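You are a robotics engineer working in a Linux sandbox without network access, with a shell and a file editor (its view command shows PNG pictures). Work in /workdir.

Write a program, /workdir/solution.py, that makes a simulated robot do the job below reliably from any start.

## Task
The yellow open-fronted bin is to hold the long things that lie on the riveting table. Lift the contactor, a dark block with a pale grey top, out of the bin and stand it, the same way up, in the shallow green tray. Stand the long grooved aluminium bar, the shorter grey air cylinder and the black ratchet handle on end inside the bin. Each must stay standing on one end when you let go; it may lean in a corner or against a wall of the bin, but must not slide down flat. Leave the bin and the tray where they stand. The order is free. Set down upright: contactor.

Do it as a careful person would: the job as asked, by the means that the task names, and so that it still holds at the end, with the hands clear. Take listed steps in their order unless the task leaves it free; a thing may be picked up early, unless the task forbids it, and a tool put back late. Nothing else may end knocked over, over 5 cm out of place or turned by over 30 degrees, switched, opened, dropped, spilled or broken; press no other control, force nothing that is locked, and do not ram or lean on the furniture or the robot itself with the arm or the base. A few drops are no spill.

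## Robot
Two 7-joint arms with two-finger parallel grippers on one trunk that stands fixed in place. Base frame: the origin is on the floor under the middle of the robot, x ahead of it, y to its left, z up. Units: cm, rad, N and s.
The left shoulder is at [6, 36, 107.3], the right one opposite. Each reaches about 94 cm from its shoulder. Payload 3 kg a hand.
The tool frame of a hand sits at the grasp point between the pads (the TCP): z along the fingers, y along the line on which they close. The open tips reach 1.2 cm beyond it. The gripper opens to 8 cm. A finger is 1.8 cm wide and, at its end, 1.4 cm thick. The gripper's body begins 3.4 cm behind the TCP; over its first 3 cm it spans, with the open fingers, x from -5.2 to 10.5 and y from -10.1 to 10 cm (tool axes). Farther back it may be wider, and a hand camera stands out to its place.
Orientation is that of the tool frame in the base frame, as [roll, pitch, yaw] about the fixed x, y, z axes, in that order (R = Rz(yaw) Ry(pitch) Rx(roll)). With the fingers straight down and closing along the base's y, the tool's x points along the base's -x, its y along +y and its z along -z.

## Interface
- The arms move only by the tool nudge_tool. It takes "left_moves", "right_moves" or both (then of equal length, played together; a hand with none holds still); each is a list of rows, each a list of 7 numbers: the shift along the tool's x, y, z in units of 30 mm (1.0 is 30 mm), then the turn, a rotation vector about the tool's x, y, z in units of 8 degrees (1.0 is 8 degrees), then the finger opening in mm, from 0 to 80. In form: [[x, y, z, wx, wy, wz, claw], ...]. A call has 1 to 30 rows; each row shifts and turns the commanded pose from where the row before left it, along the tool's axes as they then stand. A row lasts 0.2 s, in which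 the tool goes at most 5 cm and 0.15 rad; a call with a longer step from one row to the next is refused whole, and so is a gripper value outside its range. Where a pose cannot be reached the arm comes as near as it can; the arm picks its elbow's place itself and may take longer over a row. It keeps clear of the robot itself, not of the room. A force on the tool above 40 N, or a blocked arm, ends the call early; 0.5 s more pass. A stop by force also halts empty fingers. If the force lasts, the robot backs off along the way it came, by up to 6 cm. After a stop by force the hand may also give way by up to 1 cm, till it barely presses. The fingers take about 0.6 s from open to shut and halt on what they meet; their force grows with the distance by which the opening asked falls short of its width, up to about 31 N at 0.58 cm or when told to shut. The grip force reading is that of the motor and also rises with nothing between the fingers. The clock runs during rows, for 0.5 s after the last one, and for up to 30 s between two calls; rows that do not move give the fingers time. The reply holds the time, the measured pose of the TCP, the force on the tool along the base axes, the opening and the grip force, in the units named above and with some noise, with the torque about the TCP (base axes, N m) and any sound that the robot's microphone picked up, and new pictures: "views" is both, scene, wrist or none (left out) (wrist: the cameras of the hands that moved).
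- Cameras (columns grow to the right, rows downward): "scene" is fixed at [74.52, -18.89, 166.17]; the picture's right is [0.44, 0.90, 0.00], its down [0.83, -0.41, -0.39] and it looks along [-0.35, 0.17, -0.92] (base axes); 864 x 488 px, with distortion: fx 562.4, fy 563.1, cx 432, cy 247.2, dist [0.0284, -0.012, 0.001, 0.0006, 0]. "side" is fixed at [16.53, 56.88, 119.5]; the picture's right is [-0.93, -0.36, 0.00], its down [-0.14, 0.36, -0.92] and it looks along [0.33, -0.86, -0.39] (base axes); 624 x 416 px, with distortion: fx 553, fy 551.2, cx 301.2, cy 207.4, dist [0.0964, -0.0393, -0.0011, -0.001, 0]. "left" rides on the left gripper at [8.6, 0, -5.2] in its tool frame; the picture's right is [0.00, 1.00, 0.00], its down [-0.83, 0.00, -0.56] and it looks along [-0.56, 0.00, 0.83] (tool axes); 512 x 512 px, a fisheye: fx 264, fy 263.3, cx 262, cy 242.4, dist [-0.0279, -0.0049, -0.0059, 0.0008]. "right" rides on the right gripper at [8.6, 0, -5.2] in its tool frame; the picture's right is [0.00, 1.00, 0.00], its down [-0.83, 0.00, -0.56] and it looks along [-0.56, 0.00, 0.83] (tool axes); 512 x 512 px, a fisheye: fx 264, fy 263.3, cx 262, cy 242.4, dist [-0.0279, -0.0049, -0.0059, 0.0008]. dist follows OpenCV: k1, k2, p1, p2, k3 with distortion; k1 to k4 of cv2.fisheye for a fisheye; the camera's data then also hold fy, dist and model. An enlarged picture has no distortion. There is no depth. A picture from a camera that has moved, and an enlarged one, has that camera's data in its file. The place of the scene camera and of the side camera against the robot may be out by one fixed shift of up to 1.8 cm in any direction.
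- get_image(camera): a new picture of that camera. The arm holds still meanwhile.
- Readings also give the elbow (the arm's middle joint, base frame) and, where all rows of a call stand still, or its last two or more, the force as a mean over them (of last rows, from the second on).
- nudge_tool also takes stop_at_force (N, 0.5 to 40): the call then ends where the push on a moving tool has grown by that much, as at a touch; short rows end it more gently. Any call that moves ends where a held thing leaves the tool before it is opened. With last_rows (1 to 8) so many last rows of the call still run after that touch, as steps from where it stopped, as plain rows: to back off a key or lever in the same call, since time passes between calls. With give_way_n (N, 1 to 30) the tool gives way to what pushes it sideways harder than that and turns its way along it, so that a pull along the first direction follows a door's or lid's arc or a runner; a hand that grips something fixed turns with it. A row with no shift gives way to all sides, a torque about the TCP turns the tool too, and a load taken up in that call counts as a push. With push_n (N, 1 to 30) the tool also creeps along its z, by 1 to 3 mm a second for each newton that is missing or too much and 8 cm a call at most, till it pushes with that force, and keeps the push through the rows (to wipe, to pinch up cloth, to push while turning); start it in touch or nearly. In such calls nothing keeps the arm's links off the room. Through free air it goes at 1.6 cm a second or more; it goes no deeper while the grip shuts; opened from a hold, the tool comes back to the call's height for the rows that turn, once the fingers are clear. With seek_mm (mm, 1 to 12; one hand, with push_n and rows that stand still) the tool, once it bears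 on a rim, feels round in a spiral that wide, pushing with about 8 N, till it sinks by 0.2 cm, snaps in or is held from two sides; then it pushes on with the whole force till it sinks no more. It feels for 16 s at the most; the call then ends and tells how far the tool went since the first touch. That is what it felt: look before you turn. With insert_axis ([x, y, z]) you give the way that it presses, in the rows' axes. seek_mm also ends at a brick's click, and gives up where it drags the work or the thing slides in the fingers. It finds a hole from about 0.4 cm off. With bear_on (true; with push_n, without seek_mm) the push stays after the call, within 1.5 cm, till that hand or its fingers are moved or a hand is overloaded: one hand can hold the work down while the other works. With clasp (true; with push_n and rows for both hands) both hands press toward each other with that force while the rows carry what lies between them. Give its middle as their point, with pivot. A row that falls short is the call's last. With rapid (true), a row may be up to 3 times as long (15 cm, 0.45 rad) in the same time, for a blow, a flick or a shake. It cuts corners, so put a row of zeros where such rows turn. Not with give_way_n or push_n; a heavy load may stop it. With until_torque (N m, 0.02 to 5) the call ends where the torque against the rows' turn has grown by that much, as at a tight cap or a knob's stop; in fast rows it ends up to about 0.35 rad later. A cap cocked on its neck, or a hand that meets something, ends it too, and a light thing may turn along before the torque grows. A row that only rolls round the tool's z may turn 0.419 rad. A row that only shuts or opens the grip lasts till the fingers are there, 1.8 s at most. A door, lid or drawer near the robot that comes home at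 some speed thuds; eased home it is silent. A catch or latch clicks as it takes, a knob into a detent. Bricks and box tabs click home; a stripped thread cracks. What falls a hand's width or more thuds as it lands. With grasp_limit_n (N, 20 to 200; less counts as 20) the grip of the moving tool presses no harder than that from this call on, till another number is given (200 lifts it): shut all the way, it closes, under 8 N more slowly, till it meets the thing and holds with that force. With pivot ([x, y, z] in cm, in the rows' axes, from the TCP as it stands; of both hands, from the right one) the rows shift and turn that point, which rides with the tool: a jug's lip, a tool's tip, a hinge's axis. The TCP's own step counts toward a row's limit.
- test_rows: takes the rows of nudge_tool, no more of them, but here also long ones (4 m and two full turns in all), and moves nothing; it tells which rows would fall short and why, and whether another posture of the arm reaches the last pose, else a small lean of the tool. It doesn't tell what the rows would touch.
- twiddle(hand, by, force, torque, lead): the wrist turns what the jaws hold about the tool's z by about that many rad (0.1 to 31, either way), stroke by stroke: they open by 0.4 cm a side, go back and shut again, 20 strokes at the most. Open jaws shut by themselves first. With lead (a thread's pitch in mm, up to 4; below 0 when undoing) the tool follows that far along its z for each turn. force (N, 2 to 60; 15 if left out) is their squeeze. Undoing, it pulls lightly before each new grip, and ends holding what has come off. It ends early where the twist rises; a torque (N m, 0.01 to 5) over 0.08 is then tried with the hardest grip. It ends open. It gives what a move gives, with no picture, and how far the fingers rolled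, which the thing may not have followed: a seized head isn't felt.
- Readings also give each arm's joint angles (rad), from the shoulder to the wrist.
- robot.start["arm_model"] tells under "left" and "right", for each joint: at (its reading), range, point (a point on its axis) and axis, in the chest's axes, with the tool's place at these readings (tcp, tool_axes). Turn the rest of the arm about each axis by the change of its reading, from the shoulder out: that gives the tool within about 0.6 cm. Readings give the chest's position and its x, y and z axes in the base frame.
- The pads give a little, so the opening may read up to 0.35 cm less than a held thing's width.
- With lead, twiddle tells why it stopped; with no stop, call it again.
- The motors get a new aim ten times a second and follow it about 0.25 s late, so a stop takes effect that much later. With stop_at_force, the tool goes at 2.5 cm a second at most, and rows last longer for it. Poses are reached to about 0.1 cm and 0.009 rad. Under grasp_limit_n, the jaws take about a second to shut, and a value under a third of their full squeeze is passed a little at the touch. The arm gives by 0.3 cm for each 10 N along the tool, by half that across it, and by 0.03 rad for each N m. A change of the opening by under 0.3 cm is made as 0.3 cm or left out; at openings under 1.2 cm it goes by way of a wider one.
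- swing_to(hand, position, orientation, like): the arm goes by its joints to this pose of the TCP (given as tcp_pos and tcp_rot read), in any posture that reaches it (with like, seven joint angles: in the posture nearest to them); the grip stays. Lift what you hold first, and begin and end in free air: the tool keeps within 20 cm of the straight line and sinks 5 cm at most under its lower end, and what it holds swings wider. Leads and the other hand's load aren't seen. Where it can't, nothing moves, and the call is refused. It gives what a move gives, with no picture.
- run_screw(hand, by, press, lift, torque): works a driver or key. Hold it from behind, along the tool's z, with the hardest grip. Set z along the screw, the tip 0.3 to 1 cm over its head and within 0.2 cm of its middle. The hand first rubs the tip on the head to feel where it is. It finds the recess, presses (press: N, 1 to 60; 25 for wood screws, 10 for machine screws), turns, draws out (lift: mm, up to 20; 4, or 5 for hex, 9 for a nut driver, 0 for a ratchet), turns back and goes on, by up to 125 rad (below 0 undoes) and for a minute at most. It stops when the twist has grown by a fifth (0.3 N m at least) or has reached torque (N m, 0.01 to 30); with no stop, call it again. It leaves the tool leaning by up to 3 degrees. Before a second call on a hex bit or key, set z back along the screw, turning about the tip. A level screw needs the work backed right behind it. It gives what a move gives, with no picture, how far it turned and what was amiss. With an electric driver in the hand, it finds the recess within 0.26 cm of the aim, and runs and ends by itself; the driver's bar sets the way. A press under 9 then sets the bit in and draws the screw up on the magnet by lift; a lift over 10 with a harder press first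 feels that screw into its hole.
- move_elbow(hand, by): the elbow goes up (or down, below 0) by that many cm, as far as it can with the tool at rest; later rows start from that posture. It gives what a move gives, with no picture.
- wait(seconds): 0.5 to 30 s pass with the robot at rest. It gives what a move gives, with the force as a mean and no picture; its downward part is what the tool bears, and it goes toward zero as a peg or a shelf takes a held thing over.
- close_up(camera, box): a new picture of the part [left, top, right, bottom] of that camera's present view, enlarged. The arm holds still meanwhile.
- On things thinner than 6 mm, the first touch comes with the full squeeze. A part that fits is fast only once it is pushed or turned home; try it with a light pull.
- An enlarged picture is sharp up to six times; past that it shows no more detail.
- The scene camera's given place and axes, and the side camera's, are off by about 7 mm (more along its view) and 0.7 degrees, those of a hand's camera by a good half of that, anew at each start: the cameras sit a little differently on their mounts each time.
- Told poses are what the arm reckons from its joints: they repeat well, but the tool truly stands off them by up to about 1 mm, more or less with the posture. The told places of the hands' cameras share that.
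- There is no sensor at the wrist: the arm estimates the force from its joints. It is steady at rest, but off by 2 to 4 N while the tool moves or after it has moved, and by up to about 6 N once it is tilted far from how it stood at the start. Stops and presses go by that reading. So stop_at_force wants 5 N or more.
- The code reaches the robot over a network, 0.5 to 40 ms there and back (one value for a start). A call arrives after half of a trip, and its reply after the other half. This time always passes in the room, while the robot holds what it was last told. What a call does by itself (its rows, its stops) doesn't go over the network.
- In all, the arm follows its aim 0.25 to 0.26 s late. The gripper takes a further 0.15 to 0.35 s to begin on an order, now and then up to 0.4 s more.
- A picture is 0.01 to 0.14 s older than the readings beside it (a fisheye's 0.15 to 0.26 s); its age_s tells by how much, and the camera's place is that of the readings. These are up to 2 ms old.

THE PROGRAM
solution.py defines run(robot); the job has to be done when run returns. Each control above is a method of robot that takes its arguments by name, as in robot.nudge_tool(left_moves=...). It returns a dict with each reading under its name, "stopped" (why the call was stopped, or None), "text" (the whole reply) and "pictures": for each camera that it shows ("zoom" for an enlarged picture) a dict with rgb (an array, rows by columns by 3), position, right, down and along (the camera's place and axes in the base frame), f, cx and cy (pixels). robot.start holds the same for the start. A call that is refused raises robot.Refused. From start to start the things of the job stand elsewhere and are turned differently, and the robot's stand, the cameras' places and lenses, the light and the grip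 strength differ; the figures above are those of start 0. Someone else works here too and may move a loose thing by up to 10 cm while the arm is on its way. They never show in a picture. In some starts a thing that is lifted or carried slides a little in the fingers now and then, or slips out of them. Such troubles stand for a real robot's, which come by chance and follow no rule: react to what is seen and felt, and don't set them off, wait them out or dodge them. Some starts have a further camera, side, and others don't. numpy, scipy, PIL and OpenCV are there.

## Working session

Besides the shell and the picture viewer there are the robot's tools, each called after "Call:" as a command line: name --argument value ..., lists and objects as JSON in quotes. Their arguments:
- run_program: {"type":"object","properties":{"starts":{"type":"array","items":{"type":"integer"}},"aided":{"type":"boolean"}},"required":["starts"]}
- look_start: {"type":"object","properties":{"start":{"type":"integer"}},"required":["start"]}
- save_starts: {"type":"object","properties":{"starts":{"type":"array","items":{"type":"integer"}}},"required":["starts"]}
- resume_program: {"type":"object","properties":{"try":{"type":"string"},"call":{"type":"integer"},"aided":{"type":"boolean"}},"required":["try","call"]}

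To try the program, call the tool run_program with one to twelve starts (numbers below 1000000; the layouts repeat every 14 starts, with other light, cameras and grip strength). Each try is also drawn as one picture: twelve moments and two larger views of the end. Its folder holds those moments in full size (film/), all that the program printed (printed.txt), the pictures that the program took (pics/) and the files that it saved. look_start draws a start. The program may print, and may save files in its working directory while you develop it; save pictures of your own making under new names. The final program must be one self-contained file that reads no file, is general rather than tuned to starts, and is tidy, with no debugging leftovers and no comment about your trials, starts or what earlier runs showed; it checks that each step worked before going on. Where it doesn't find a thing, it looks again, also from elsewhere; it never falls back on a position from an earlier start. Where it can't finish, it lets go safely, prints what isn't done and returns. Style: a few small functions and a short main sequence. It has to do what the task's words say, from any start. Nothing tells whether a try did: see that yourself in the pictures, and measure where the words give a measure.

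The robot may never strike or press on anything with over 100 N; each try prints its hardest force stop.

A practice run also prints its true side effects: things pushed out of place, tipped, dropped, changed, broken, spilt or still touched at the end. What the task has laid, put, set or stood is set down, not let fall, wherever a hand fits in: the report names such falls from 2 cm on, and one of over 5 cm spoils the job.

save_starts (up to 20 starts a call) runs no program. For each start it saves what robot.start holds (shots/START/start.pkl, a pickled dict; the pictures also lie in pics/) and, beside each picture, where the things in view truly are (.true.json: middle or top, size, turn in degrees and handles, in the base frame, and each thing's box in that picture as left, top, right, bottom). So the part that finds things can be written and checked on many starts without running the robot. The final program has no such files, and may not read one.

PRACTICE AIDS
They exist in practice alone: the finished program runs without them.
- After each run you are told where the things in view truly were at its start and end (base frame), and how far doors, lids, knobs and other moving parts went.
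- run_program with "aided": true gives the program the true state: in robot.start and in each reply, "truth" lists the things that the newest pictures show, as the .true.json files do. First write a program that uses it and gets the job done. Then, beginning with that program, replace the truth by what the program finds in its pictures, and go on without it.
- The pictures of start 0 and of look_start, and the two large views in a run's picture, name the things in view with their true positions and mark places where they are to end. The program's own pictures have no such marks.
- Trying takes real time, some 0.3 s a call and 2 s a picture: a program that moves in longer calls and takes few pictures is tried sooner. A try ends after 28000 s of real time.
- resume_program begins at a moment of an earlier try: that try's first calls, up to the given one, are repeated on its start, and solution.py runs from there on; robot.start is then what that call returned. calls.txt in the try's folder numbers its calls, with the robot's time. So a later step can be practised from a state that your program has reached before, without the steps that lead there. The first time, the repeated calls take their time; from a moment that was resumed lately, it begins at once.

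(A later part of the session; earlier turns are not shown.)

```bash
cd /workdir && ls && wc -l src/*.py && cat build.sh resume.sh sm.sh
```

```text
W011.pkl
__pycache__
aided1.py
base1.py
brief.py
build.sh
cal.pkl
cal.py
cal2.py
cal3.py
cand_032.py
cand_033.py
d1.py
d2.py
d3.py
d4.py
d5.py
d6.py
dev.py
ed.py
ends.png
ends.py
final_026.py
g.py
g2.py
g3.py
g4.py
h1.py
k.py
lg.sh
lib0.py
m.png
mont.py
o1.txt
o2.txt
p1.py
p10.py
p11.py
p12.py
p13.py
p14.py
p15.py
p16.py
p17.py
p18.py
p19.py
p2.py
p20.py
p21.py
p22.py
p23.py
p24.py
p25.py
p26.py
p27.py
p3.py
p4.py
p5.py
p6.py
p7.py
p8.py
p9.py
par.sh
pic.py
pics
prof
resume.sh
runs
rv.py
s9.py
shots
sm.sh
solution.py
src
src_018
src_023
src_024
src_025
src_032
src_033
start0
t1.py
t10.py
t11.py
t2.py
t3.py
t4.py
t5.py
t5s.py
t6.py
t7.py
t8.py
t9.py
truth.py
v
w156a.pkl
w156b.pkl
   59 src/a_geom.py
  127 src/b_shapes.py
  154 src/c_vision.py
  153 src/d_arm.py
  409 src/e_plan.py
  186 src/f_cell.py
  169 src/g_job.py
   69 src/z_dev.py
 1326 total
#!/bin/bash
cat src/[a-y]_*.py > solution.py
[ "$1" = dev ] && cat src/z_dev.py >> solution.py
python3 -m py_compile solution.py && wc -l solution.py
#!/bin/bash
# resume.sh start 'extra line' : a dev build that can begin in the middle of a try
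./build.sh dev
python3 - "$1" "$2" <<'P' >> solution.py
import pickle,sys,json,numpy as np
m=pickle.load(open(f'shots/{sys.argv[1]}/start.pkl','rb'))['arm_model']
print('_M=',json.loads(json.dumps(m,default=lambda a:np.asarray(a).tolist())))
print('''_i=_Robot.__init__
def _j(s,r):
    _i(s,r); s.start=dict(r.start); s.start.setdefault('arm_model',_M); s.start['pictures']={h:r.get_image(camera=h)['pictures'][h] for h in ('left','right')}
_Robot.__init__=_j''')
print(sys.argv[2])
P
#!/bin/bash
# only the notable lines of logs
for d in "$@"; do echo "== $d $(tail -1 $d/log.txt)"; grep -E "again|stop:|text:|SHORT|CHANGED|False|None|Not done|Trace|Error|RELAY|swing off|locate (cont|bar|cyl|rat)[a-z]* NO|touch True (0\.[5-9]|[1-9]|-0\.[5-9])" $d/log.txt | sed -E 's/^\[ *([0-9]+) +[0-9]+\] +/\1 /; s/ tilt(0|90)$//; s/nudge_tool stopped in //; s/; the comman//; s/Starting the step again/AGAIN/; s/, \[[-0-9., ]+\]\)$/)/' | cut -c1-140; done
```

```bash
cd /workdir && cat src/g_job.py
```

```text
# ---------------------------------------------------------------- the job

def come_down(table, plan, heights):
    """Bring the hand down to the planned grasp, with a look before each of the heights. Returns the grasp as seen."""
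    name, arm = plan.name, plan.arm
    arm.tried.append(plan.grasp.pose)
    travel(table.arms, arm, plan.posture, table.things)
    arm.grip(plan.grasp.gap)
    for height in heights:
        view = table.look_round(arm, set(SHAPES) - {name} if height == 10 else ())
        if not (height < 10 and table.hidden(view, name) or table.review(view, name)):
            table.forget(name)
            raise Trouble(f"the {name} is not where it was")
        grasp = min((grasp for grasp in plan.grasps(name, table.things[name]) if grasp.cost == plan.grasp.cost),
                    key=lambda grasp: sum(apart(grasp.pose, plan.grasp.pose)), default=None)
        room = Room(table.things, name)
        if not grasp or not near(grasp.pose, plan.grasp.pose, 3, 8) or grasp_room(grasp, room) < 0.2:
            raise Trouble(f"the {name} has to be taken another way")
        arm.move(shift(z=height) @ grasp.pose, grasp.gap, **({} if height == 10 else {"stop_at_force": 12}))
    return grasp


def drag(table, plan):
    """Press lightly on the thing and draw it over the table. It is then sought again."""
    name, arm = plan.name, plan.arm
    come_down(table, plan, (10, 0))
    path = [arm.pose] * 5 + list(between(arm.pose, plan.step @ arm.pose, step=0.65))
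    arm.play(path, 0, push_n=7, insert_axis=(-arm.pose[2, :3]).tolist())
    arm.play(leaving(arm, arm.pose), 0)
    table.carried(name, plan.step @ table.things[name])
    table.forget(name, fallen=True)


def pick(table, plan):
    """Come down on the thing and grip it. Returns its pose in the hand."""
    name, arm, grasp = plan.name, plan.arm, come_down(table, plan, (10, 4, 0))
    arm.grip(0)
    if not 0.6 < arm.gap < min(grasp.gap, 8) - 0.7:
        raise Trouble(f"the fingers missed the {name}")
    view = arm.view()
    seen = not table.hidden(view, name) and table.review(view, name)
    if seen and norm(centre_of(name, table.things[name]) - centre_of(name, grasp.foot)) > 2:
        raise Trouble(f"the fingers hold the {name} in the wrong place")
    return inv(grasp.pose) @ grasp.foot


def check_hold(table, arm, name, held):
    """Make sure that the thing is still in the hand, and see how it sits there and where the bin and the tray are."""
    arm.play([arm.pose], 0)
    table.carried(name, arm.pose @ held)
    if arm.gap < 0.6:
        table.forget(name, fallen=True)
        raise Trouble(f"the {name} slipped out")
    return table.in_hand(table.look_round(arm, FIXED), arm, name, held)


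def touch_down(arm, place):
    """Lower the held thing till it bears on something. True if that is the floor of the place: the thing may have
    slid down in the fingers, but a touch above the expected height has to be felt twice."""
    above = raised(place, min(arm.pose[2, 3], place[2, 3] + 3.2))
    if arm.play(between(arm.pose, above, step=1.0), 0, stop_at_force=10):
        return False
    for _ in range(4):
        before = arm.pose[2, 3]
        if not arm.play(between(arm.pose, shift(z=-0.9) @ place, step=0.15), 0, stop_at_force=6) or arm.gap < 0.6:
            return False
        if arm.pose[2, 3] < place[2, 3] + 0.6 or before - arm.pose[2, 3] < 0.4:
            return True
    return False


def carry_along(table, plan, way, held, trail):
    """Follow the way, with a look shortly before its end and at its end. Returns the thing's pose in the hand, and
    whether it has come to above its place: None if the way has to be planned anew."""
    arm, before = plan.arm, dict(table.things)
    for stage in filter(len, (way.carry[:-10], way.carry[-10:])):
        stopped = arm.play(stage, 0)
        trail.extend(stage[:np.argmin([sum(apart(pose, arm.pose)) for pose in stage]) + 1])
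        now = check_hold(table, arm, plan.name, held)
        if now is not held or not all(near(before[name], table.things[name], 0.7, 3) for name in FIXED):
            return now, None
        if stopped:
            return held, False
    return held, True


def set_down(table, plan, held):
    """Carry the thing to its place and stand it there. If that fails, take it back along the way it came."""
    name, arm, trail, failed = plan.name, plan.arm, [plan.arm.pose], []
    for _ in range(6):
        room = Room(table.things, name, lenient=True)
        places = [goal for goal in plan.places(held) if not any(near(goal[1], other, 1, 9) for other in failed)]
        goals = clear_places(name, held, leaning(name, held, places), room)
        way = best_way(arm, arm.joints[None], np.zeros(1), name, arm.pose, held, goals, room)
        if way is None:
            break
        held, arrived = carry_along(table, plan, way, held, trail)
        if arrived is None:
            continue
        landed = arrived and touch_down(arm, way.place)
        held, before = check_hold(table, arm, name, held), held
        if landed and held is before:
            table.things[name] = min(places, key=lambda goal: sum(apart(goal[1], way.place)))[1] @ held
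            return
        failed += [] if landed else [way.place]
    arm.play(through(arm.pose, *trail[::-1]), 0, stop_at_force=10)
    table.carried(name, arm.pose @ held)
    table.forget(name, fallen=True)
    raise Trouble(f"the {name} could not be set down in its place")


def let_go(table, plan):
    """Open the fingers, draw back and see that the thing stays as it was set down."""
    name, arm, gap = plan.name, plan.arm, max(RELEASE[plan.name], plan.arm.gap + 1.2)
    way = leaving(arm, arm.pose)
    arm.grip(gap)
    arm.play(way[:8], gap)
    view = arm.view()
    table.placed |= {name} if plan.final else set()
    arm.move(way[-1], gap)
    table.confirm([name], itertools.chain([view], table.overviews()))


def back_off(arm):
    """Open the hand and lift it clear."""
    if arm.pose[2, 3] < HOVER - 1:
        gap = max(arm.gap + 1, 5.5)
        arm.grip(gap)
        arm.play(through(arm.pose, shift(z=min(10, HOVER - arm.pose[2, 3])) @ arm.pose, hover(arm, arm.pose)), gap)


def work_on(table):
    """Do the next step of the job. False when none is left that can be done."""
    table.find_missing()
    if "contactor" not in table.things:  # it may lie unseen in the bin
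        return False
    left = [name for name in ORDER if name in table.things and name not in table.placed]
    plan = next_plan(table.arms, table.things, left, table.ground)
    plan = plan or table.tape_astray() and restoring_plan(table.arms, table.things, table.tape_spot)
    if not plan:
        return table.look_closer(left)
    if isinstance(plan, Drag):
        drag(table, plan)
    else:
        set_down(table, plan, pick(table, plan))
        let_go(table, plan)
    return True


def run(robot):
    arms = [Arm(robot, side) for side in ("left", "right")]
    table = Table(robot, arms)
    for _ in range(45):
        try:
            if not work_on(table):
                table.confirm(table.placed, table.overviews())
                travel(arms, arms[0], arms[0].home, table.things)
                break
        except (Trouble, robot.Refused) as trouble:
            print("Starting the step again:", trouble)
            for arm in arms:
                back_off(arm)
    for name in ORDER:
        if name not in table.placed:
            print(f"Not done: the {name} is not seen standing in its place")
    if table.tape_astray():
        print("Not done: the tape was knocked aside and could not be put back")
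```

```bash
cd /workdir && cat src/f_cell.py src/z_dev.py
```

```text
# ---------------------------------------------------------------- what lies where

SURE = {"bin": 0.6, "tray": 0.6, "tape": 0.9, "contactor": 0.55, "bar": 0.72, "cylinder": 0.56, "ratchet": 0.68}
FIXED = ("bin", "tray")
ORDER = ("contactor", *LONG)


def travel(arms, arm, posture, things):
    """Take the empty hand to the posture while the other arm waits at home."""
    for mover, goal in [(other, other.home) for other in arms if other is not arm] + [(arm, posture)]:
        route = [] if abs(mover.joints - goal).max() < 0.03 else swing_route(mover, mover.joints, goal, things, 300)
        if route is None:
            raise Trouble("there is no free way for the arm")
        for halt in route:
            mover.swing(halt)


class Table:
    """The poses of the things, as far as they have been seen."""

    def __init__(self, robot, arms):
        self.robot, self.arms = robot, arms
        self.things, self.seen_from, self.last_held = {}, {}, {}
        self.placed, self.fallen, self.sought, self.mistakes = set(), set(), set(), []
        self.scene_error = self.ground = self.tape_spot = None

    def others(self, name):
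        return [(SHAPES[other], pose) for other, pose in self.things.items() if other != name]

    def carried(self, name, pose):
        self.things[name], self.last_held[name] = pose, centre_of(name, pose)

    def forget(self, name, fallen=False):
        """Have the thing sought again. One that has fallen may have pushed others, above all the light tape."""
        self.mistakes += [] if fallen else [(name, centre_of(name, self.things[name]))]
        self.fallen |= {name} if fallen else set()
        self.placed.discard(name)
        del self.things[name]
        if fallen:
            self.seen_from = dict.fromkeys(self.seen_from, np.inf)
            tape = self.things.pop("tape", None)
            self.tape_spot = tape[:3, 3] if self.tape_spot is None and tape is not None else self.tape_spot

    def tape_astray(self):
        tape = self.things.get("tape")
        return tape is not None and self.tape_spot is not None and norm(tape[:3, 3] - self.tape_spot) > 3.5

    def possible(self, name, pose):
        """Is the pose on the table in front of the riveter, and not inside another thing? The bin has the riveter
        at its back, so the robot is before its open side."""
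        if name == "bin" or "bin" not in self.things:
            return name != "bin" or inv(pose)[1, 3] < 0
        x, y, _ = apply(inv(self.things["bin"]), centre_of(name, pose))[0]
        inside = Room(self.things, name)(apply(shift(z=0.5) @ pose, thing_points(name))) < 0
        return -40 < x < 55 and -28 < y < 19 and inside.mean() < 0.05

    def doubt(self, name, pose):
        """What speaks against a pose: it turns a known thing end for end, it is far from where a hand last had the
        thing, or a near look showed nothing there."""
        centre, old = centre_of(name, pose), self.things.get(name)
        if old is not None:
            return 0.2 * (pose[:3, 2] @ old[:3, 2] < 0.5 and norm(centre - centre_of(name, old)) < 4)
        far = np.clip((norm((centre - self.last_held.get(name, centre))[:2]) - 14) / 40, 0, 0.35)
        return far + 0.25 * sum(other == name and norm(centre - spot) < 4 for other, spot in self.mistakes)

    def hidden(self, view, name):
        """Do other things hide most of this one in the view?"""
        pose = self.things[name]
        edges = partial(outline, looks(name, pose), pose, view.eye)
        return edges(self.others(name))[3].sum() < 0.5 * edges()[3].sum()

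    def locate(self, view, name, centre, reach):
        """The pose of a thing that rests somewhere round the centre, or None."""
        known = [self.things[name]] if name in self.things else []
        guesses = known + [pose for rest in resting(name, name in self.fallen)
                           for pose in view.search(name, rest, centre, reach, 3 + reach // 10)
                           if self.possible(name, pose)]
        best, limit = None, SURE[name]
        for guess in guesses:
            score, pose = view.fit(looks(name, guess), TINTS[name], guess, sliding(name), 0.9, self.others(name))
            score -= self.doubt(name, pose)
            if score > limit and (guess is guesses[0] or self.possible(name, pose)):
                best, limit = pose, score
        return best

    def view_over(self, spot):
        """A hand's view from above the spot, or None if no hand gets there."""
        for course, arm in itertools.product((0, -45, 45, -90), sorted(self.arms, key=lambda arm: -arm.sign * spot[1])):
            postures = arm.postures(hover(arm, stance((*spot[:2], TABLE), course, 0)))
            for posture in sorted(postures, key=lambda option: norm(option - arm.ready))[:6]:
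                if all(swing_route(arm, *ends, self.things) for ends in ((arm.joints, posture), (posture, arm.home))):
                    travel(self.arms, arm, posture, self.things)
                    return arm.view()

    def overviews(self):
        """Views of the whole table: the fixed camera's first, then the hands' from several places."""
        travel(self.arms, self.arms[0], self.arms[0].home, self.things)
        error = np.zeros(3) if self.scene_error is None else self.scene_error
        yield View(self.robot.get_image(camera="scene")["pictures"]["scene"], error)
        yield from filter(None, map(self.view_over, ((40, 10), (32, -14))))
        if "bin" in self.things:
            spots = apply(self.things["bin"], np.array([(0, -4, 0), (20, -8, 0), (-16, -4, 0), (32, 4, 0)]))
            yield from filter(None, map(self.view_over, spots))

    def find_missing(self):
        """Look, from one place after another, for the things whose pose is not known."""
        views = self.overviews()
        while set(SHAPES) - set(self.things) - self.sought and (view := next(views, None)):
            for name in [name for name in SHAPES if name not in self.things]:
                pose = self.locate(view, name, (58, 0), 42)
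                if pose is not None:
                    self.things[name], self.seen_from[name] = pose, np.inf
        if not all(name in self.things for name in FIXED):
            raise Trouble("the bin or the tray is not to be seen")
        self.sought = set(SHAPES) - set(self.things)
        if self.ground is None:
            self.ground = np.vstack([apply(pose, BOUNDS[name].corners) if name in FIXED else centre_of(name, pose)
                                     for name, pose in self.things.items()])[:, :2]

    def review(self, view, name):
        """Correct a thing's pose from a hand's view, if that is nearer than those before or shows it elsewhere."""
        old = self.things[name]
        pose = self.locate(view, name, centre_of(name, old), 12)
        if pose is None:
            return False
        if name == "bin" and self.scene_error is None:
            self.scene_error = (pose - old)[:3, 3]
            self.ground = self.ground + self.scene_error[:2]
            self.things.update({other: shift(*self.scene_error) @ place for other, place in self.things.items()
                                if self.seen_from[other] == np.inf})
        distance = norm(centre_of(name, pose) - view.eye)
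        if distance < self.seen_from[name] or name in ORDER or norm((pose - old)[:3, 3]) > 1.5:
            self.things[name], self.seen_from[name] = pose, distance
        return True

    def look_round(self, arm, names):
        """Take a hand's view, and correct the poses of those of the things that it shows well."""
        view = arm.view()
        for name in [name for name in self.things if name in names and name not in self.placed]:
            corners = apply(self.things[name], BOUNDS[name].corners)
            hidden = PALM.hides(apply(inv(arm.pose), corners), apply(inv(arm.pose), view.eye)[0])
            if view.shows(corners).all() and not hidden.any() and norm(corners.mean(0) - view.eye) < 42:
                self.review(view, name)
        return view

    def look_closer(self, names):
        """Look from nearby at one of the things that were only seen from afar. False if there is none."""
        for name in names:
            view = self.seen_from[name] == np.inf and self.view_over(centre_of(name, self.things[name]))
            if view:
                if not self.review(view, name):
                    self.forget(name)
                return True
        return False

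    def stands(self, view, name):
        """Does the view show the thing where it was set down?"""
        pose = self.things[name]
        return view.fit(looks(name, pose), TINTS[name], pose, sliding(name), 0.7, self.others(name))[0] > 0.3

    def confirm(self, names, views):
        """Go through the views till each of the things has been seen standing where it was set down."""
        while names and (view := next(views, None)):
            names = [name for name in names if not self.stands(view, name)]
        for name in names:
            self.forget(name, fallen=True)
        if names:
            raise Trouble(f"the {names[0]} did not stay as it was set down")

    def in_hand(self, view, arm, name, held):
        """The held thing's pose in the hand: as before, unless the view shows that it has swung."""
        foot = apply(arm.pose @ held, np.array([(0, 0, 1.0)]))
        if name not in LONG or any(part.hides(apply(inv(pose), foot), apply(inv(pose), view.eye)[0])[0]
                                   for parts, pose in self.others(name) for part in parts):
            return held
        moves, fits = slipping(arm.pose), []
        for angle, slide in itertools.product((0, 10, -10, 22, -22, -35, -48, -62), (0, -1.8)):
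            guess = moves(arm.pose @ held, np.array([(angle / 7, 0, slide)]))[0]
            score, pose = view.fit(SHAPES[name], TINTS[name], guess, moves, 1.0, self.others(name))
            now = inv(arm.pose) @ pose
            angle, slide = rotvec(now @ inv(held))[1], (inv(held) - inv(now))[2, 3]
            fits.append((score - min(0.02 * abs(angle), 0.3) - 0.08 * abs(slide), angle))
        score, angle = max(fits)
        return held if score < 0.45 or abs(angle) < 0.55 * TIPPING[name] else turn("y", angle) @ held


import pickle, time, traceback, builtins
_LOG=open('log.txt','w'); _T0=time.time(); _S={'truth':{}, 'rec':[], 'time':0, 'pic':0,'n':0,'calls':[]}
def print(*a): _LOG.write(f"[{_S['time']:5.0f} {time.time()-_T0:4.0f}] "+' '.join(map(str,a))+'\n'); _LOG.flush()
_N={'stacking bin':'bin','finished parts tray':'tray','contactor':'contactor','profile offcut':'bar','air cylinder':'cylinder','ratchet handle':'ratchet','insulating tape':'tape'}
def _err(n,pose):
    t=_S['truth'].get(n)
    if t is None or pose is None: return ''
    c=centre_of(n,pose); d=(c-t['centre'])[:2 if n not in LENGTH else 3].round(1)
    yaw=(heading(pose[:3,2 if n in LONG else 0])-t['yaw']+90)%180-90
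    return f"err{d.tolist()} yaw{yaw:.1f} tilt{t['tilt']}"+(f" est{np.degrees(np.arcsin(np.clip(pose[2,2],-1,1))):.0f}" if n in LONG and t['tilt']>5 else '')
class _Robot:
    def __init__(s,r): s.r=r; s.start=r.start; s.Refused=r.Refused; s.take(r.start)
    def take(s,r):
        _S['time']=r.get('time',_S['time'])
        if r.get('pictures'): _S['truth']={_N[t['name']]:t for t in r.get('truth') or [] if t['name'] in _N and 'centre' in t}
    def __getattr__(s,k):
        def f(**kw):
            r=getattr(s.r,k)(**kw); s.take(r)
            if k=='get_image': _S['pic']+=1; _S['calls'].append(_S['n'])
            _S['n']+=1
            if r.get('stopped'): 'force on the tool changed' in r['stopped'] or print('   stop:',k,r['stopped'][:70],[r.get(h+'_tcp_pos') for h in ('left','right') if h+'_moves' in kw])
            for l in r['text'].split('\n'):
                if 'sound' in l or 'hear' in l or 'out of reach' in l: print('   text:',l[:160])
            if k=='swing_to':
                d=abs(np.array(r[kw['hand']+'_joint angles'])-kw['like']).max()
                if d>.2: print('   swing off',round(d,2))
            return r
        return f
def _wrap(obj,name,after):
    f=getattr(obj,name) if not isinstance(obj,dict) else obj[name]
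    def g(*a,**k):
        r=f(*a,**k); after(r,*a); return r
    if isinstance(obj,dict): obj[name]=g
    else: setattr(obj,name,g)
_F=[]
_wrap(View,'fit',lambda r,v,parts,*a:_F.append(r))
def _loc(r,c,view,n,*a):
    F=sorted(_F,key=lambda f:-f[0]); _F.clear()
    far=[f for f in F if norm(centre_of(n,f[1])-centre_of(n,F[0][1]))>1.2]
    print(f"  p{_S['pic']} locate {n} {'ok' if r is not None else 'NO'} {F[0][0] if F else 0:.2f}/{far[0][0] if far else 0:.2f} d{norm(centre_of(n,F[0][1])-view.eye) if F else 0:.0f}",_err(n,F[0][1] if F else None))
_wrap(Table,'locate',_loc)
def _held(r,c,view,arm,n,held):
    F=list(_F); _F.clear(); o=''
    for f in ([F[0],max(F,key=lambda f:f[0])] if F else []):
        now=inv(arm.pose)@f[1]; o+=f' {f[0]:.2f} a{rotvec(now@inv(held))[1]:.1f} s{(inv(held)-inv(now))[2,3]:.1f} |'
    print(f"  p{_S['pic']} held {n}{o}",'CHANGED' if r is not held else '',f'gap{arm.gap} z{(arm.pose@r)[2,3]-TABLE:.1f}',_err(n,arm.pose@r))
_wrap(Table,'in_hand',_held)
_wrap(globals(),'next_plan',lambda p,*a:print('PLAN',p and (p.name,p.arm.side,f'RELAY-DRAG{norm(p.step[:3,3]):.0f}' if isinstance(p,Drag) else 'final' if p.final else 'RELAY',round(p.grasp.cost,1),p.posture.round(1).tolist())))
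_wrap(globals(),'restoring_plan',lambda p,*a:p and print('PLAN RESTORE',p.arm.side,p.cost))
_wrap(globals(),'pick',lambda r,c,p:print('  picked gap',p.arm.gap,'q',p.arm.joints.round(1).tolist()))
def _st(r,c,view,n):
    print(f"  p{_S['pic']} stands",n,r,round(_F[-1][0],2),_err(n,c.things.get(n))); _F.clear()
_wrap(Table,'stands',_st)
_wrap(globals(),'touch_down',lambda r,a,p:print('  touch',r,round(a.pose[2,3]-p[2,3],2)))
_wrap(globals(),'best_way',lambda r,a,ps,st,n,start,held,*x:r and a.gap<4.8 and len(ps)==1 and print('  way',len(r.carry),'top',round((r.carry@held)[:,2,3].max()-TABLE,1),'at',(inv(_S['cell'].things['bin'])@r.place@held)[:2,3].round(1)))
_wrap(Arm,'calibrate',lambda r,a,p:(print('cal',a.side,a.camera_error.round(2),round(_F[-1][0],2)),_F.clear()))
_wrap(Arm,'play',lambda r,a,path,gap:r=='the arm fell short' and print('   SHORT',np.round(apart(a.pose,path[-1]),1),a.joints.round(2).tolist()))
_view=Arm.view
def _v(a):
    v=_view(a); _S['rec'].append(dict(pic=_S['pic'],cam={k:x for k,x in v.camera.items() if k!='rgb'},eye=v.eye,pose=a.pose,q=a.joints,gap=a.gap,side=a.side,truth=_S['truth'],things=dict(_S['cell'].things),done=set(_S['cell'].placed))); return v
Arm.view=_v
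_wrap(Table,'__init__',lambda r,c,*a:_S.update(cell=c))
_run=run
def run(robot):
    try: _run(_Robot(robot))
    except Exception: print(traceback.format_exc())
    print('END'); pickle.dump(_S['rec'],open('rec.pkl','wb'))
```

```bash
cd /workdir && cat src/e_plan.py
```

```text
# ---------------------------------------------------------------- planning

Grasp = namedtuple("Grasp", "cost pose foot gap")  # foot: the thing's pose with its z toward the end that goes up
Way = namedtuple("Way", "cost index carry place")
Plan = namedtuple("Plan", "cost name arm posture grasp grasps places final")
Drag = namedtuple("Drag", "name arm posture grasp grasps step")

HOVER = TABLE + 27
# Each grip: its cost, its distance from the foot, the hand's tilt.
END_GRIPS = {"bar": ((0, 15.6, 44), (0.6, 15.6, 33), (1, 16.3, 46), (1.2, 15.6, 22)),
             "ratchet": ((0, 12.0, 46), (2, 14.4, 44), (2.5, 14.4, 33)),
             "cylinder": ((0, 7.2, 42), (0.6, 7.2, 33), (1.2, 7.2, 24)), "contactor": ((0, 6.7, 44), (0.6, 6.7, 36))}
STANDS = {"bar": ((3.2, 5.6), (-3.2, 5.6)), "cylinder": ((0, -5.8),),  # in the bin's axes
          "ratchet": ((-3.2, 2.0), (3.2, 2.0), (-1.8, 0.2), (1.8, 0.2))}
# The riveter stands behind the bin. In the bin's axes: its base, its air regulator and its frame.
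RIVETER = [box((-32, 56), (19, 90), (0, 10)), box((-15, 14), (19, 90), (0, 21)), box((-32, 56), (25, 90), (0, 100))]
POSTS = ((6, 36, 8, 114), (6, -36, 8, 114), (0, 0, 4, 200))  # the arms' columns and the mast: x, y, radius, top


def skin(x, y, z):
    """Points a centimetre apart over the faces of a box."""
    lines = [np.linspace(a, b, int(np.ceil(abs(b - a))) + 1) for a, b in map(span, (x, y, z))]
    points = np.stack(np.meshgrid(*lines, indexing="ij"), -1)
    outer = np.ones(points.shape[:3], bool)
    outer[1:-1, 1:-1, 1:-1] = False
    return points[outer]


HAND = np.vstack([skin(1.9, 10.2, (-3.4, -11)), skin((-5.3, -3.1), 1.6, (-4.6, -8.2)),
                  apply(shift(8.5, 0, -5.6) @ turn("y", -34), skin(1.3, 1.3, (0, -2.6))),
                  np.linspace((2.7, 0, -9), (8, 0, -7), 6), np.c_[circle(4.5), np.full(12, -11)],
                  np.c_[circle(8), np.full(12, -12.5)]])


@cache
def hand_points(gap):
    return np.vstack([HAND] + [skin(0.9, (s * gap / 2, s * (gap / 2 + 1.4)), (1.2, -0.6)) for s in SIDES]
                     + [skin(1, (s * (gap / 2 + 0.9), s * (gap / 2 + 2.7)), (-1.8, -3.4)) for s in SIDES])


@cache
def thing_points(name):
    return np.concatenate([part.edges[::2, 0] for part in SHAPES[name]])


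class Room:
    """The free space among the table, the riveter, the robot's posts and the things, with one of these left out.
    A plan is made with some margin to spare, and carried out in a lenient room."""

    def __init__(self, things, without=None, lenient=False):
        self.bin, self.lenient = things.get("bin"), lenient
        self.things = {name: pose for name, pose in things.items() if name != without}

    def __call__(self, points, reach=3):
        """How far the points keep from everything."""
        points = points.reshape(-1, 3)
        free = points[:, 2] - TABLE + 0.6
        for x, y, radius, top in POSTS:
            free = np.minimum(free, np.maximum(norm(points[:, :2] - (x, y), axis=1) - radius, points[:, 2] - top))
        for name, pose in self.things.items():
            local = apply(inv(pose), points)
            if name == "bin":
                free = np.min([free] + [part.distance(local) for part in RIVETER], 0)
            close = np.flatnonzero(BOUNDS[name].distance(local) < reach)
            if len(close):
                free[close] = np.min([free[close]] + [part.distance(local[close]) for part in SHAPES[name]], 0)
        return free + 0.12 * self.lenient

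    @staticmethod
    def cells(points):
        return tuple(np.moveaxis((2 * points[..., :2] + 200).astype(int).clip(0, 499), -1, 0))

    @cached_property
    def relief(self):
        """A map, two cells to the centimetre, of the height at which a point passes safely over the things."""
        relief = np.full((500, 500), TABLE + 2.0, np.float32)
        for name, pose in self.things.items():
            points = apply(pose, thing_points(name))
            np.maximum.at(relief, self.cells(points), points[:, 2] + 2.1)
        return cv2.dilate(relief, cv2.getStructuringElement(cv2.MORPH_ELLIPSE, (7, 7)))

    def over(self, path, points, least):
        """The path raised, by even ramps, just so far that the hand's points pass over the things."""
        moved, index = apply(path, points), np.arange(len(path))
        needed = (self.relief[self.cells(moved)] - moved[..., 2]).max(1).clip(least)
        lifts = (needed - 2.4 * abs(index - index[:, None])).max(1)
        return np.array([shift(z=lift) @ pose for lift, pose in zip(lifts, path)])


def side_grasps(cost, foot, along, course, tilt, gap, height=1.9):
    """A grasp of a lying thing, and two more with the hand off to a side: the closing fingers draw the thing over."""
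    hand = stance(raised(foot @ shift(z=along), TABLE + height)[:3, 3], course, tilt)
    yield Grasp(cost, hand, foot, gap)
    for aside in (-1.7, 1.7):
        yield Grasp(cost + 2, hand @ shift(y=aside), hand @ shift(y=aside) @ inv(hand) @ foot, gap + 2.5)


def end_grasps(name, pose):
    """Slanting grasps by the end that is to be the top, so that a quarter turn of the wrist stands the thing up."""
    height = 1.9 if name in LONG else 3.4
    for foot in [pose] + [pose @ shift(z=LENGTH[name]) @ turn("x", 180)] * (name == "bar"):
        for cost, along, tilt in END_GRIPS[name]:
            yield from side_grasps(cost, foot, along, heading(foot[:3, 2]), tilt, RELEASE[name] + 0.3, height)


def middle_grasps(name, pose):
    """Grasps from above near the balance point, to lay a long thing down elsewhere."""
    for flip, tilt, off in itertools.product((0, 180), (0, -25, 25), (0, -2, 2)):
        cost = abs(tilt) / 40 + abs(off) / 2
        yield from side_grasps(cost, pose, BALANCE[name] + off, heading(pose[:3, 2]) + flip, tilt, 5.5)


def block_grasps(name, pose):
    """Grasps of the toppled contactor from above, by its base or its top, and shallow where there is little room."""
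    for flip, tilt, along, lift in itertools.product((0, 180), (0, 12, 20, 28), (3.3, 2.3, 4.2, 1.3, 6.2), (0.6, 2.0)):
        hand = stance((shift(z=lift) @ pose @ shift(z=along))[:3, 3], heading(pose[:3, 2]) + flip, tilt)
        yield Grasp(tilt / 40 + abs(along - BALANCE[name]) / 3 + lift / 2, hand, pose, 8 if along < 5 else 5.5)


def top_grasps(name, pose):
    """Grasps of a standing thing near its top."""
    grips = ([(cost, along, tilt - 90) for cost, along, tilt in END_GRIPS[name]] if name in LONG
             else [(abs(tilt - 6) / 25, 6.5, tilt) for tilt in (6, 2, 11, 22, -10, -22)])
    for yaw, (cost, along, tilt) in itertools.product((0, 180, 90, 270), grips):
        across = yaw % 180 / 90
        yield Grasp(cost + 1.5 * across, pose @ stance((0, 0, along), yaw, tilt), pose, RELEASE[name] + 0.4 + across)


def round_grasps(name, pose):
    """Grasps of the roll of tape from above, across its outside."""
    foot = shift(*pose[:3, 3])
    return [Grasp(abs(tilt) / 25, foot @ stance((0, 0, 1.8), course, tilt), foot, RELEASE[name])
            for course in range(0, 360, 15) for tilt in (0, 20, -20, 35, -35)]


def press_grasps(name, pose):
    """Poses of the shut hand just over the top of a lying thing, leaning away from whatever stands beside it."""
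    leans, height = ((0, 0), (20, 0), (-25, 0), (32, 0.3), (-45, -0.3), (40, 0.7)), 2 * pose[2, 3] - TABLE + 1.9
    for (tilt, aside), along, side in itertools.product(leans, range(3, 16 if name == "bar" else 7, 3), range(4)):
        hand = stance(raised(pose @ shift(z=along), height)[:3, 3], heading(pose[:3, 2]) + 90 * side, 0)
        cost = abs(tilt) / 40 + abs(aside) + abs(along - BALANCE[name]) / 6
        yield Grasp(cost, hand @ shift(x=aside) @ turn("y", -tilt), pose, 0)


def final_grasps(name, pose):
    return list((top_grasps if upright(pose) else end_grasps)(name, pose))


def relay_grasps(name, pose):
    return list((top_grasps if upright(pose) else middle_grasps if name in LONG else block_grasps)(name, pose))


def final_places(name, things, held):
    """Hand poses that stand the held thing where it belongs, each with its cost."""
    level = turn("z", -course_of(inv(held))) @ inv(held)
    if name == "contactor":
        return [(np.hypot(x, y) / 3, things["tray"] @ shift(x, y, 0.3) @ turn("z", yaw) @ level)
                for x, y in ((0, 0), (-2.8, 0), (2.8, 0)) for yaw in range(0, 360, 30)]
    return [(abs(yaw) / 60, things["bin"] @ shift(x, y, 0.4) @ turn("z", 90 + yaw) @ level)
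            for x, y in STANDS[name] for yaw in (0, -20, 20, -40, 40, -65, 65)]


def leaning(name, held, places):
    """The places, and dearer ones at which the thing is set down a little aslant."""
    foot = shift(*held[:3, 3])
    return places + [(cost + 1 + 5 * abs(share), place @ foot @ turn("y", share * TIPPING[name]) @ inv(foot))
                     for cost, place in places for share in (-0.4, -0.2, 0.2, 0.4) if name in LONG]


def hover(arm, pose):
    """A pose high over the given one, drawn in toward the shoulder where the arm would be stretched."""
    wrist = (pose @ shift(z=-21))[:2, 3] - arm.shoulder[:2]
    return shift(*wrist * min(0, 71 / norm(wrist) - 1)) @ raised(pose, HOVER)


def through(start, *poses, **options):
    return np.concatenate([between(a, b, **options) for a, b in zip((start, *poses), poses)])


def approach(arm, grasp):
    return through(hover(arm, grasp), shift(z=10) @ grasp, grasp)


def leaving(arm, place):
    """The way back from a thing that the hand has let go of: out along the fingers, then up."""
    back = place @ shift(z=-4)
    return np.concatenate([between(place, back, step=1.0), through(back, shift(z=6) @ back, hover(arm, back))])


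def rising(start, held, angle):
    """The way on which a lying thing is raised by the angle while its foot stays at the table."""
    heel = (inv(start) @ raised(start @ held, TABLE))[:3, 3]
    return between(start, shift(z=0.3) @ start @ shift(*heel) @ turn("y", -angle) @ shift(*-heel), heel, 2.0)


def tracks(foot, goal, room):
    """Lines on the table for a foot on its way to the goal: into the bin over its low front, out of it square across
    its side, or straight. Each comes with the corner at which the hand has done its turning, and the least height."""
    (x, y, _), (goal_x, goal_y, _) = apply(inv(room.bin), np.array([foot, goal]))
    if abs(x) > 7.6 > abs(goal_x) and goal_y > -11:
        halts = apply(room.bin, np.array([(11 * np.sign(x), -14, 0)] * int(y > -13) + [(goal_x, -14, 0)]))
        yield from ((np.vstack([foot, halts, goal]), corner + 1, 0) for corner in range(len(halts) + 1))
    beside = [apply(room.bin, np.array([(goal_x.clip(-12, 12), y, 0)]))] * int(abs(x) < 7.6 < abs(goal_x))
    yield from ((np.vstack([foot, *beside, goal]), len(beside) + 1, least) for least in (0, 15))


def carrying(name, start, held, place, track, long_way, room):
    """A way from start to above the place that stays low, so that a thing that slips does not fall far. None if it
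    is not clear."""
    (line, corner, least), foot = track, held[:3, 3]
    marks = np.r_[0, norm(np.diff(line[:, :2], axis=0), axis=1).cumsum()]
    turning = between(start, shift(*line[0] - line[-1] + (marks[corner], 0, 0)) @ place, foot, 2.2, long_way)
    onward = np.arange(marks[-1], marks[corner], -2)[::-1]
    gone = np.r_[np.linspace(0, marks[corner], len(turning) + 1), onward]
    poses = np.array([start, *turning] + [place] * len(onward))
    feet = np.c_[np.interp(gone, marks, line[:, 0]), np.interp(gone, marks, line[:, 1]), np.full(len(gone), TABLE)]
    poses[:, :3, 3] = feet - poses[:, :3, :3] @ foot
    hand, load = hand_points(4), apply(held, thing_points(name))
    across = room.over(poses, np.vstack([hand, load]), least)
    lift = between(start, across[0], step=2.0)
    path = np.concatenate([lift, across[1::2], between(across[-1], place)])
    if room(apply(shift(z=1) @ path, load)).min() > -0.1 and room(apply(path, hand)).min() > 0.35:
        return np.concatenate([lift, across[1:]])


def exposure(carry, held):
    """The cost of a way: its length, counted more where the thing is high."""
    return (2.5 + ((carry @ held)[:, 2, 3] - TABLE) ** 2 / 9).sum() / 130


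def clear_places(name, held, places, room):
    """The places with room for the thing and the opened hand, the cheapest first."""
    hand, load, options = hand_points(RELEASE[name]), apply(held, thing_points(name)), []
    for cost, place in places:
        free = room(apply(np.array([place, place @ shift(z=-2), place @ shift(z=-4)]), hand)).min()
        if free > 0.35 and room(apply(shift(z=1.5) @ place, load)).min() > (1.45 if name in LONG else 0.9):
            options.append((cost + 1.5 * max(0, 1.5 - free), place))
    return sorted(options, key=lambda option: option[0])


def best_way(arm, postures, strain, name, start, held, places, room, limit=np.inf):
    """The easiest way, under the limit, on which one of the postures takes the held thing to one of the places."""
    best, foot = None, start @ held
    erects = places and foot[2, 2] < 0.3 < (places[0][1] @ held)[2, 2] and foot[2, 3] < TABLE + 2.5
    options = [(cost, place, track, long_way) for cost, place in places
               for track in tracks(foot[:3, 3], (place @ held)[:3, 3], room) for long_way in (False, True)
               if not long_way or abs((course_of(place) - course_of(start) + 180) % 360 - 180) > 60]
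    for extra, angle in ((0, 90), (0.3, 70), (0.6, 35), (1.4, 0)) if erects else ((0, 0),):
        rise = rising(start, held, angle)
        if room(apply(rise, hand_points(4))).min() < 0.35:
            continue
        risen, first = arm.follow(postures, rise, room)
        first = np.maximum(first, strain)
        for cost, place, track, long_way in options:
            if extra + cost + first.min() + 0.6 >= limit:
                break
            carry = carrying(name, rise[-1], held, place, track, long_way, room)
            total = np.inf if carry is None else extra + cost + exposure(carry, held)
            if total + first.min() < limit:
                path = np.concatenate([carry, between(carry[-1], place), leaving(arm, place)[3:]])
                total = total + np.maximum(first, arm.follow(risen, path, room)[1])
                if total.min() < limit:
                    best, limit = Way(total.min(), total.argmin(), np.concatenate([rise, carry]), place), total.min()
    return best


def grasp_room(grasp, room):
    """How far the open hand keeps from other things as it comes down to the grasp."""
    return room(apply(between(shift(z=14) @ grasp.pose, grasp.pose, step=2.0), hand_points(grasp.gap))).min()


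def draws_outward(name, grasp, things):
    """Would the grasp draw a thing that lies before the bin still nearer to the table's edge?"""
    before, after = (apply(inv(things["bin"]), centre_of(name, pose))[0, 1] for pose in (things[name], grasp.foot))
    return after < min(before - 0.5, -15)


def make_plan(arms, things, name, grasps, places, limit, final):
    """The easiest grasp, arm and posture, under the limit, from which the thing can be taken to one of its places."""
    room, options, best = Room(things, name), [], None
    for grasp in grasps(name, things[name]):
        free = grasp_room(grasp, room)
        if free > 0.35:
            options.append((grasp.cost + 1.5 * max(0, 1.0 - free) + 4 * draws_outward(name, grasp, things), grasp))
    for (cost, grasp), arm in itertools.product(sorted(options, key=lambda option: option[0]), arms):
        cost += 0.8 * sum(near(grasp.pose, pose, 1, 5) for pose in arm.tried)
        if cost + 1.2 > limit:
            continue
        held, high = inv(grasp.pose) @ grasp.foot, hover(arm, grasp.pose)
        goals = clear_places(name, held, [goal for goal in places(held) if arm.spans(goal[1])], room)
        postures = arm.postures(high) if goals and arm.spans(grasp.pose) else []
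        if len(postures):
            low, strain = arm.follow(postures, approach(arm, grasp.pose), room)
            strain = strain + 0.05 * norm(postures - arm.home, axis=1)
            able = [i for i in np.flatnonzero(strain < limit) if swing_route(arm, arm.home, postures[i], things)]
            way = able and best_way(arm, low[able], strain[able], name, grasp.pose, held, goals, room, limit - cost)
            if way:
                limit = cost + way.cost
                best = Plan(limit, name, arm, postures[able[way.index]], grasp, grasps, places, final)
    return best


def direct_plan(arms, things, name, limit=7.0):
    return make_plan(arms, things, name, final_grasps, partial(final_places, name, things), limit, True)


def rests_within(hull, name, pose):
    return (hull.equations @ (*(pose @ shift(z=BALANCE[name]))[:2, 3], 1)).max() < 0


def good_spots(arms, things, name, ground):
    """Poses on the free table, within the points of ground, from which the thing has an easy way to its place."""
    room, hull, spots = Room(things, name), ConvexHull(ground), []
    rest = raised(things[name], TABLE) if upright(things[name]) else things[name]
    rest = turn("z", -heading(rest[:3, 0 if upright(rest) else 2])) @ shift(*-centre_of(name, rest)[:2]) @ rest
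    for x, y, yaw in itertools.product(range(-28, 50, 4), range(-17, 14, 4), range(0, 360, 30)):
        pose = things["bin"] @ shift(x, y, -TABLE) @ turn("z", 90 + yaw) @ rest
        if rests_within(hull, name, pose):
            grasp = final_grasps(name, pose)[0]
            free = min(room(apply(shift(z=2) @ pose, thing_points(name))).min(),
                       room(apply(shift(z=1) @ grasp.pose, hand_points(8))).min())
            if free > 1.5:
                spots.append((min(yaw, 360 - yaw) / 90 + apart(pose, things[name])[0] / 25 - min(free, 3) / 2, pose))
    tried = []
    for cost, pose in sorted(spots, key=lambda spot: spot[0]):
        if len(tried) < 40 and not any(near(pose, other, 7, 20) for other in tried):
            tried.append(pose)
            plan = direct_plan(arms, {**things, name: pose}, name, 5.5)
            if plan:
                yield cost + plan.cost - 3, pose


def open_grasps(arms, name, pose, room):
    """How many grasps of the thing in this pose have room and are within reach."""
    return sum(any(arm.spans(grasp.pose) for arm in arms) and grasp_room(grasp, room) > 0.35
               for grasp in relay_grasps(name, pose))


def relay_plan(arms, things, name, ground):
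    """A plan that only lays the thing down where it is easier to take."""
    def places(spots, held):
        return [(cost + 1.5, pose @ inv(held)) for cost, pose in spots]

    if open_grasps(arms, name, things[name], Room(things, name)):
        spots, plan = good_spots(arms, things, name, ground), None
        while not plan and (some := list(itertools.islice(spots, 4))):
            plan = make_plan(arms, things, name, relay_grasps, partial(places, some), 14, False)
        return plan


def freeing_steps(arms, things, name, ground):
    """Clear shifts of a lying thing, about along its length, that leave more room to grip it. Each with its cost."""
    pose, room = things[name], Room(things, name)
    hull = ConvexHull(np.vstack([ground, apply(things["bin"], box(12, 15, 1).corners)[:, :2]]))
    axis, before = np.linspace((0, 0, 0), (0, 0, LENGTH[name]), 30), open_grasps(arms, name, pose, room)
    for angle, length in itertools.product((0, 180, 25, -25, 155, -155), range(3, 16, 2)):
        step = shift(*length * (turn("z", angle) @ pose)[:3, 2])
        if rests_within(hull, name, step @ pose) and room(apply(between(pose, step @ pose, step=1), axis)).min() > 0.6:
            after = open_grasps(arms, name, step @ pose, room)
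            if after > before + 2:
                yield (length - min(after, 20)) / 4 + (angle % 180 > 0), step


def dragging_plan(arms, things, name, ground):
    """A plan to draw a lying thing, under the fingertips, out of a spot where the hand has no room to grip it."""
    room, presses = Room(things, name), () if upright(things[name]) else press_grasps(name, things[name])
    presses = [grasp for grasp in presses if grasp_room(grasp, room) > 0.35]
    options = [(cost + grasp.cost, grasp, step) for cost, step in presses and freeing_steps(arms, things, name, ground)
               for grasp in presses if room(apply(between(grasp.pose, step @ grasp.pose), hand_points(0))).min() > 0.35]
    for (_, grasp, step), arm in itertools.product(sorted(options, key=lambda option: option[0])[:100], arms):
        start, end = grasp.pose, step @ grasp.pose
        postures = arm.postures(hover(arm, start)) if arm.spans(start) else []
        if len(postures):
            path = np.concatenate([approach(arm, start), between(start, end), leaving(arm, end)])
            strain = arm.follow(postures, path, room)[1]
            for posture in postures[np.argsort(strain)[:np.isfinite(strain).sum()]]:
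                if swing_route(arm, arm.home, posture, things):
                    return Drag(name, arm, posture, grasp, press_grasps, step)


def restoring_plan(arms, things, spot):
    """A plan that takes the tape back to the spot."""
    return make_plan(arms, things, "tape", round_grasps, lambda held: [(0, shift(*spot) @ inv(held))], 14, False)


def next_plan(arms, things, left, ground):
    """The contactor has to go first. The cylinder, which stands in front of the others, goes last if it can."""
    groups = [["contactor"]] if "contactor" in left else [["bar", "ratchet"], ["cylinder"]]
    planners = (direct_plan, partial(relay_plan, ground=ground), partial(direct_plan, limit=14),
                partial(dragging_plan, ground=ground))
    plans = (planner(arms, things, name) for group in groups for planner in planners for name in group if name in left)
    return next(filter(None, plans), None)


def swing_route(arm, start, end, things, detours=0):
    """Postures by which the arm gets from start to end in free air: straight, by way of a halt near the robot, or by
    one of so many detours before and after that halt. It may pass as near to things as it starts or has to end."""
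    room, routes = Room(things), [[end], [arm.ready, end], [arm.home, end]]
    for strays in np.random.default_rng(0).normal(0, 0.4, (detours, 2, 7)):
        before, after = (strays + (arm.ready + [start, end]) / 2).clip(arm.low + 0.3, arm.high - 0.3)
        routes += [[before, arm.ready, end], [arm.ready, after, end], [before, arm.ready, after, end]]
    for route in routes:
        postures = np.concatenate([np.linspace(a, b, 12) for a, b in zip([start] + route, route)])
        spare = np.minimum(room(apply(arm.chain(postures)[0], HAND[::5]), 4).reshape(len(postures), -1).min(1) - 3,
                           room(arm.links(postures), 8).reshape(len(postures), -1).min(1) - 7)
        if spare.min() > min(0, spare[0] - 0.3, spare[-1] - 0.3 if end is arm.home else 0):
            return route
```

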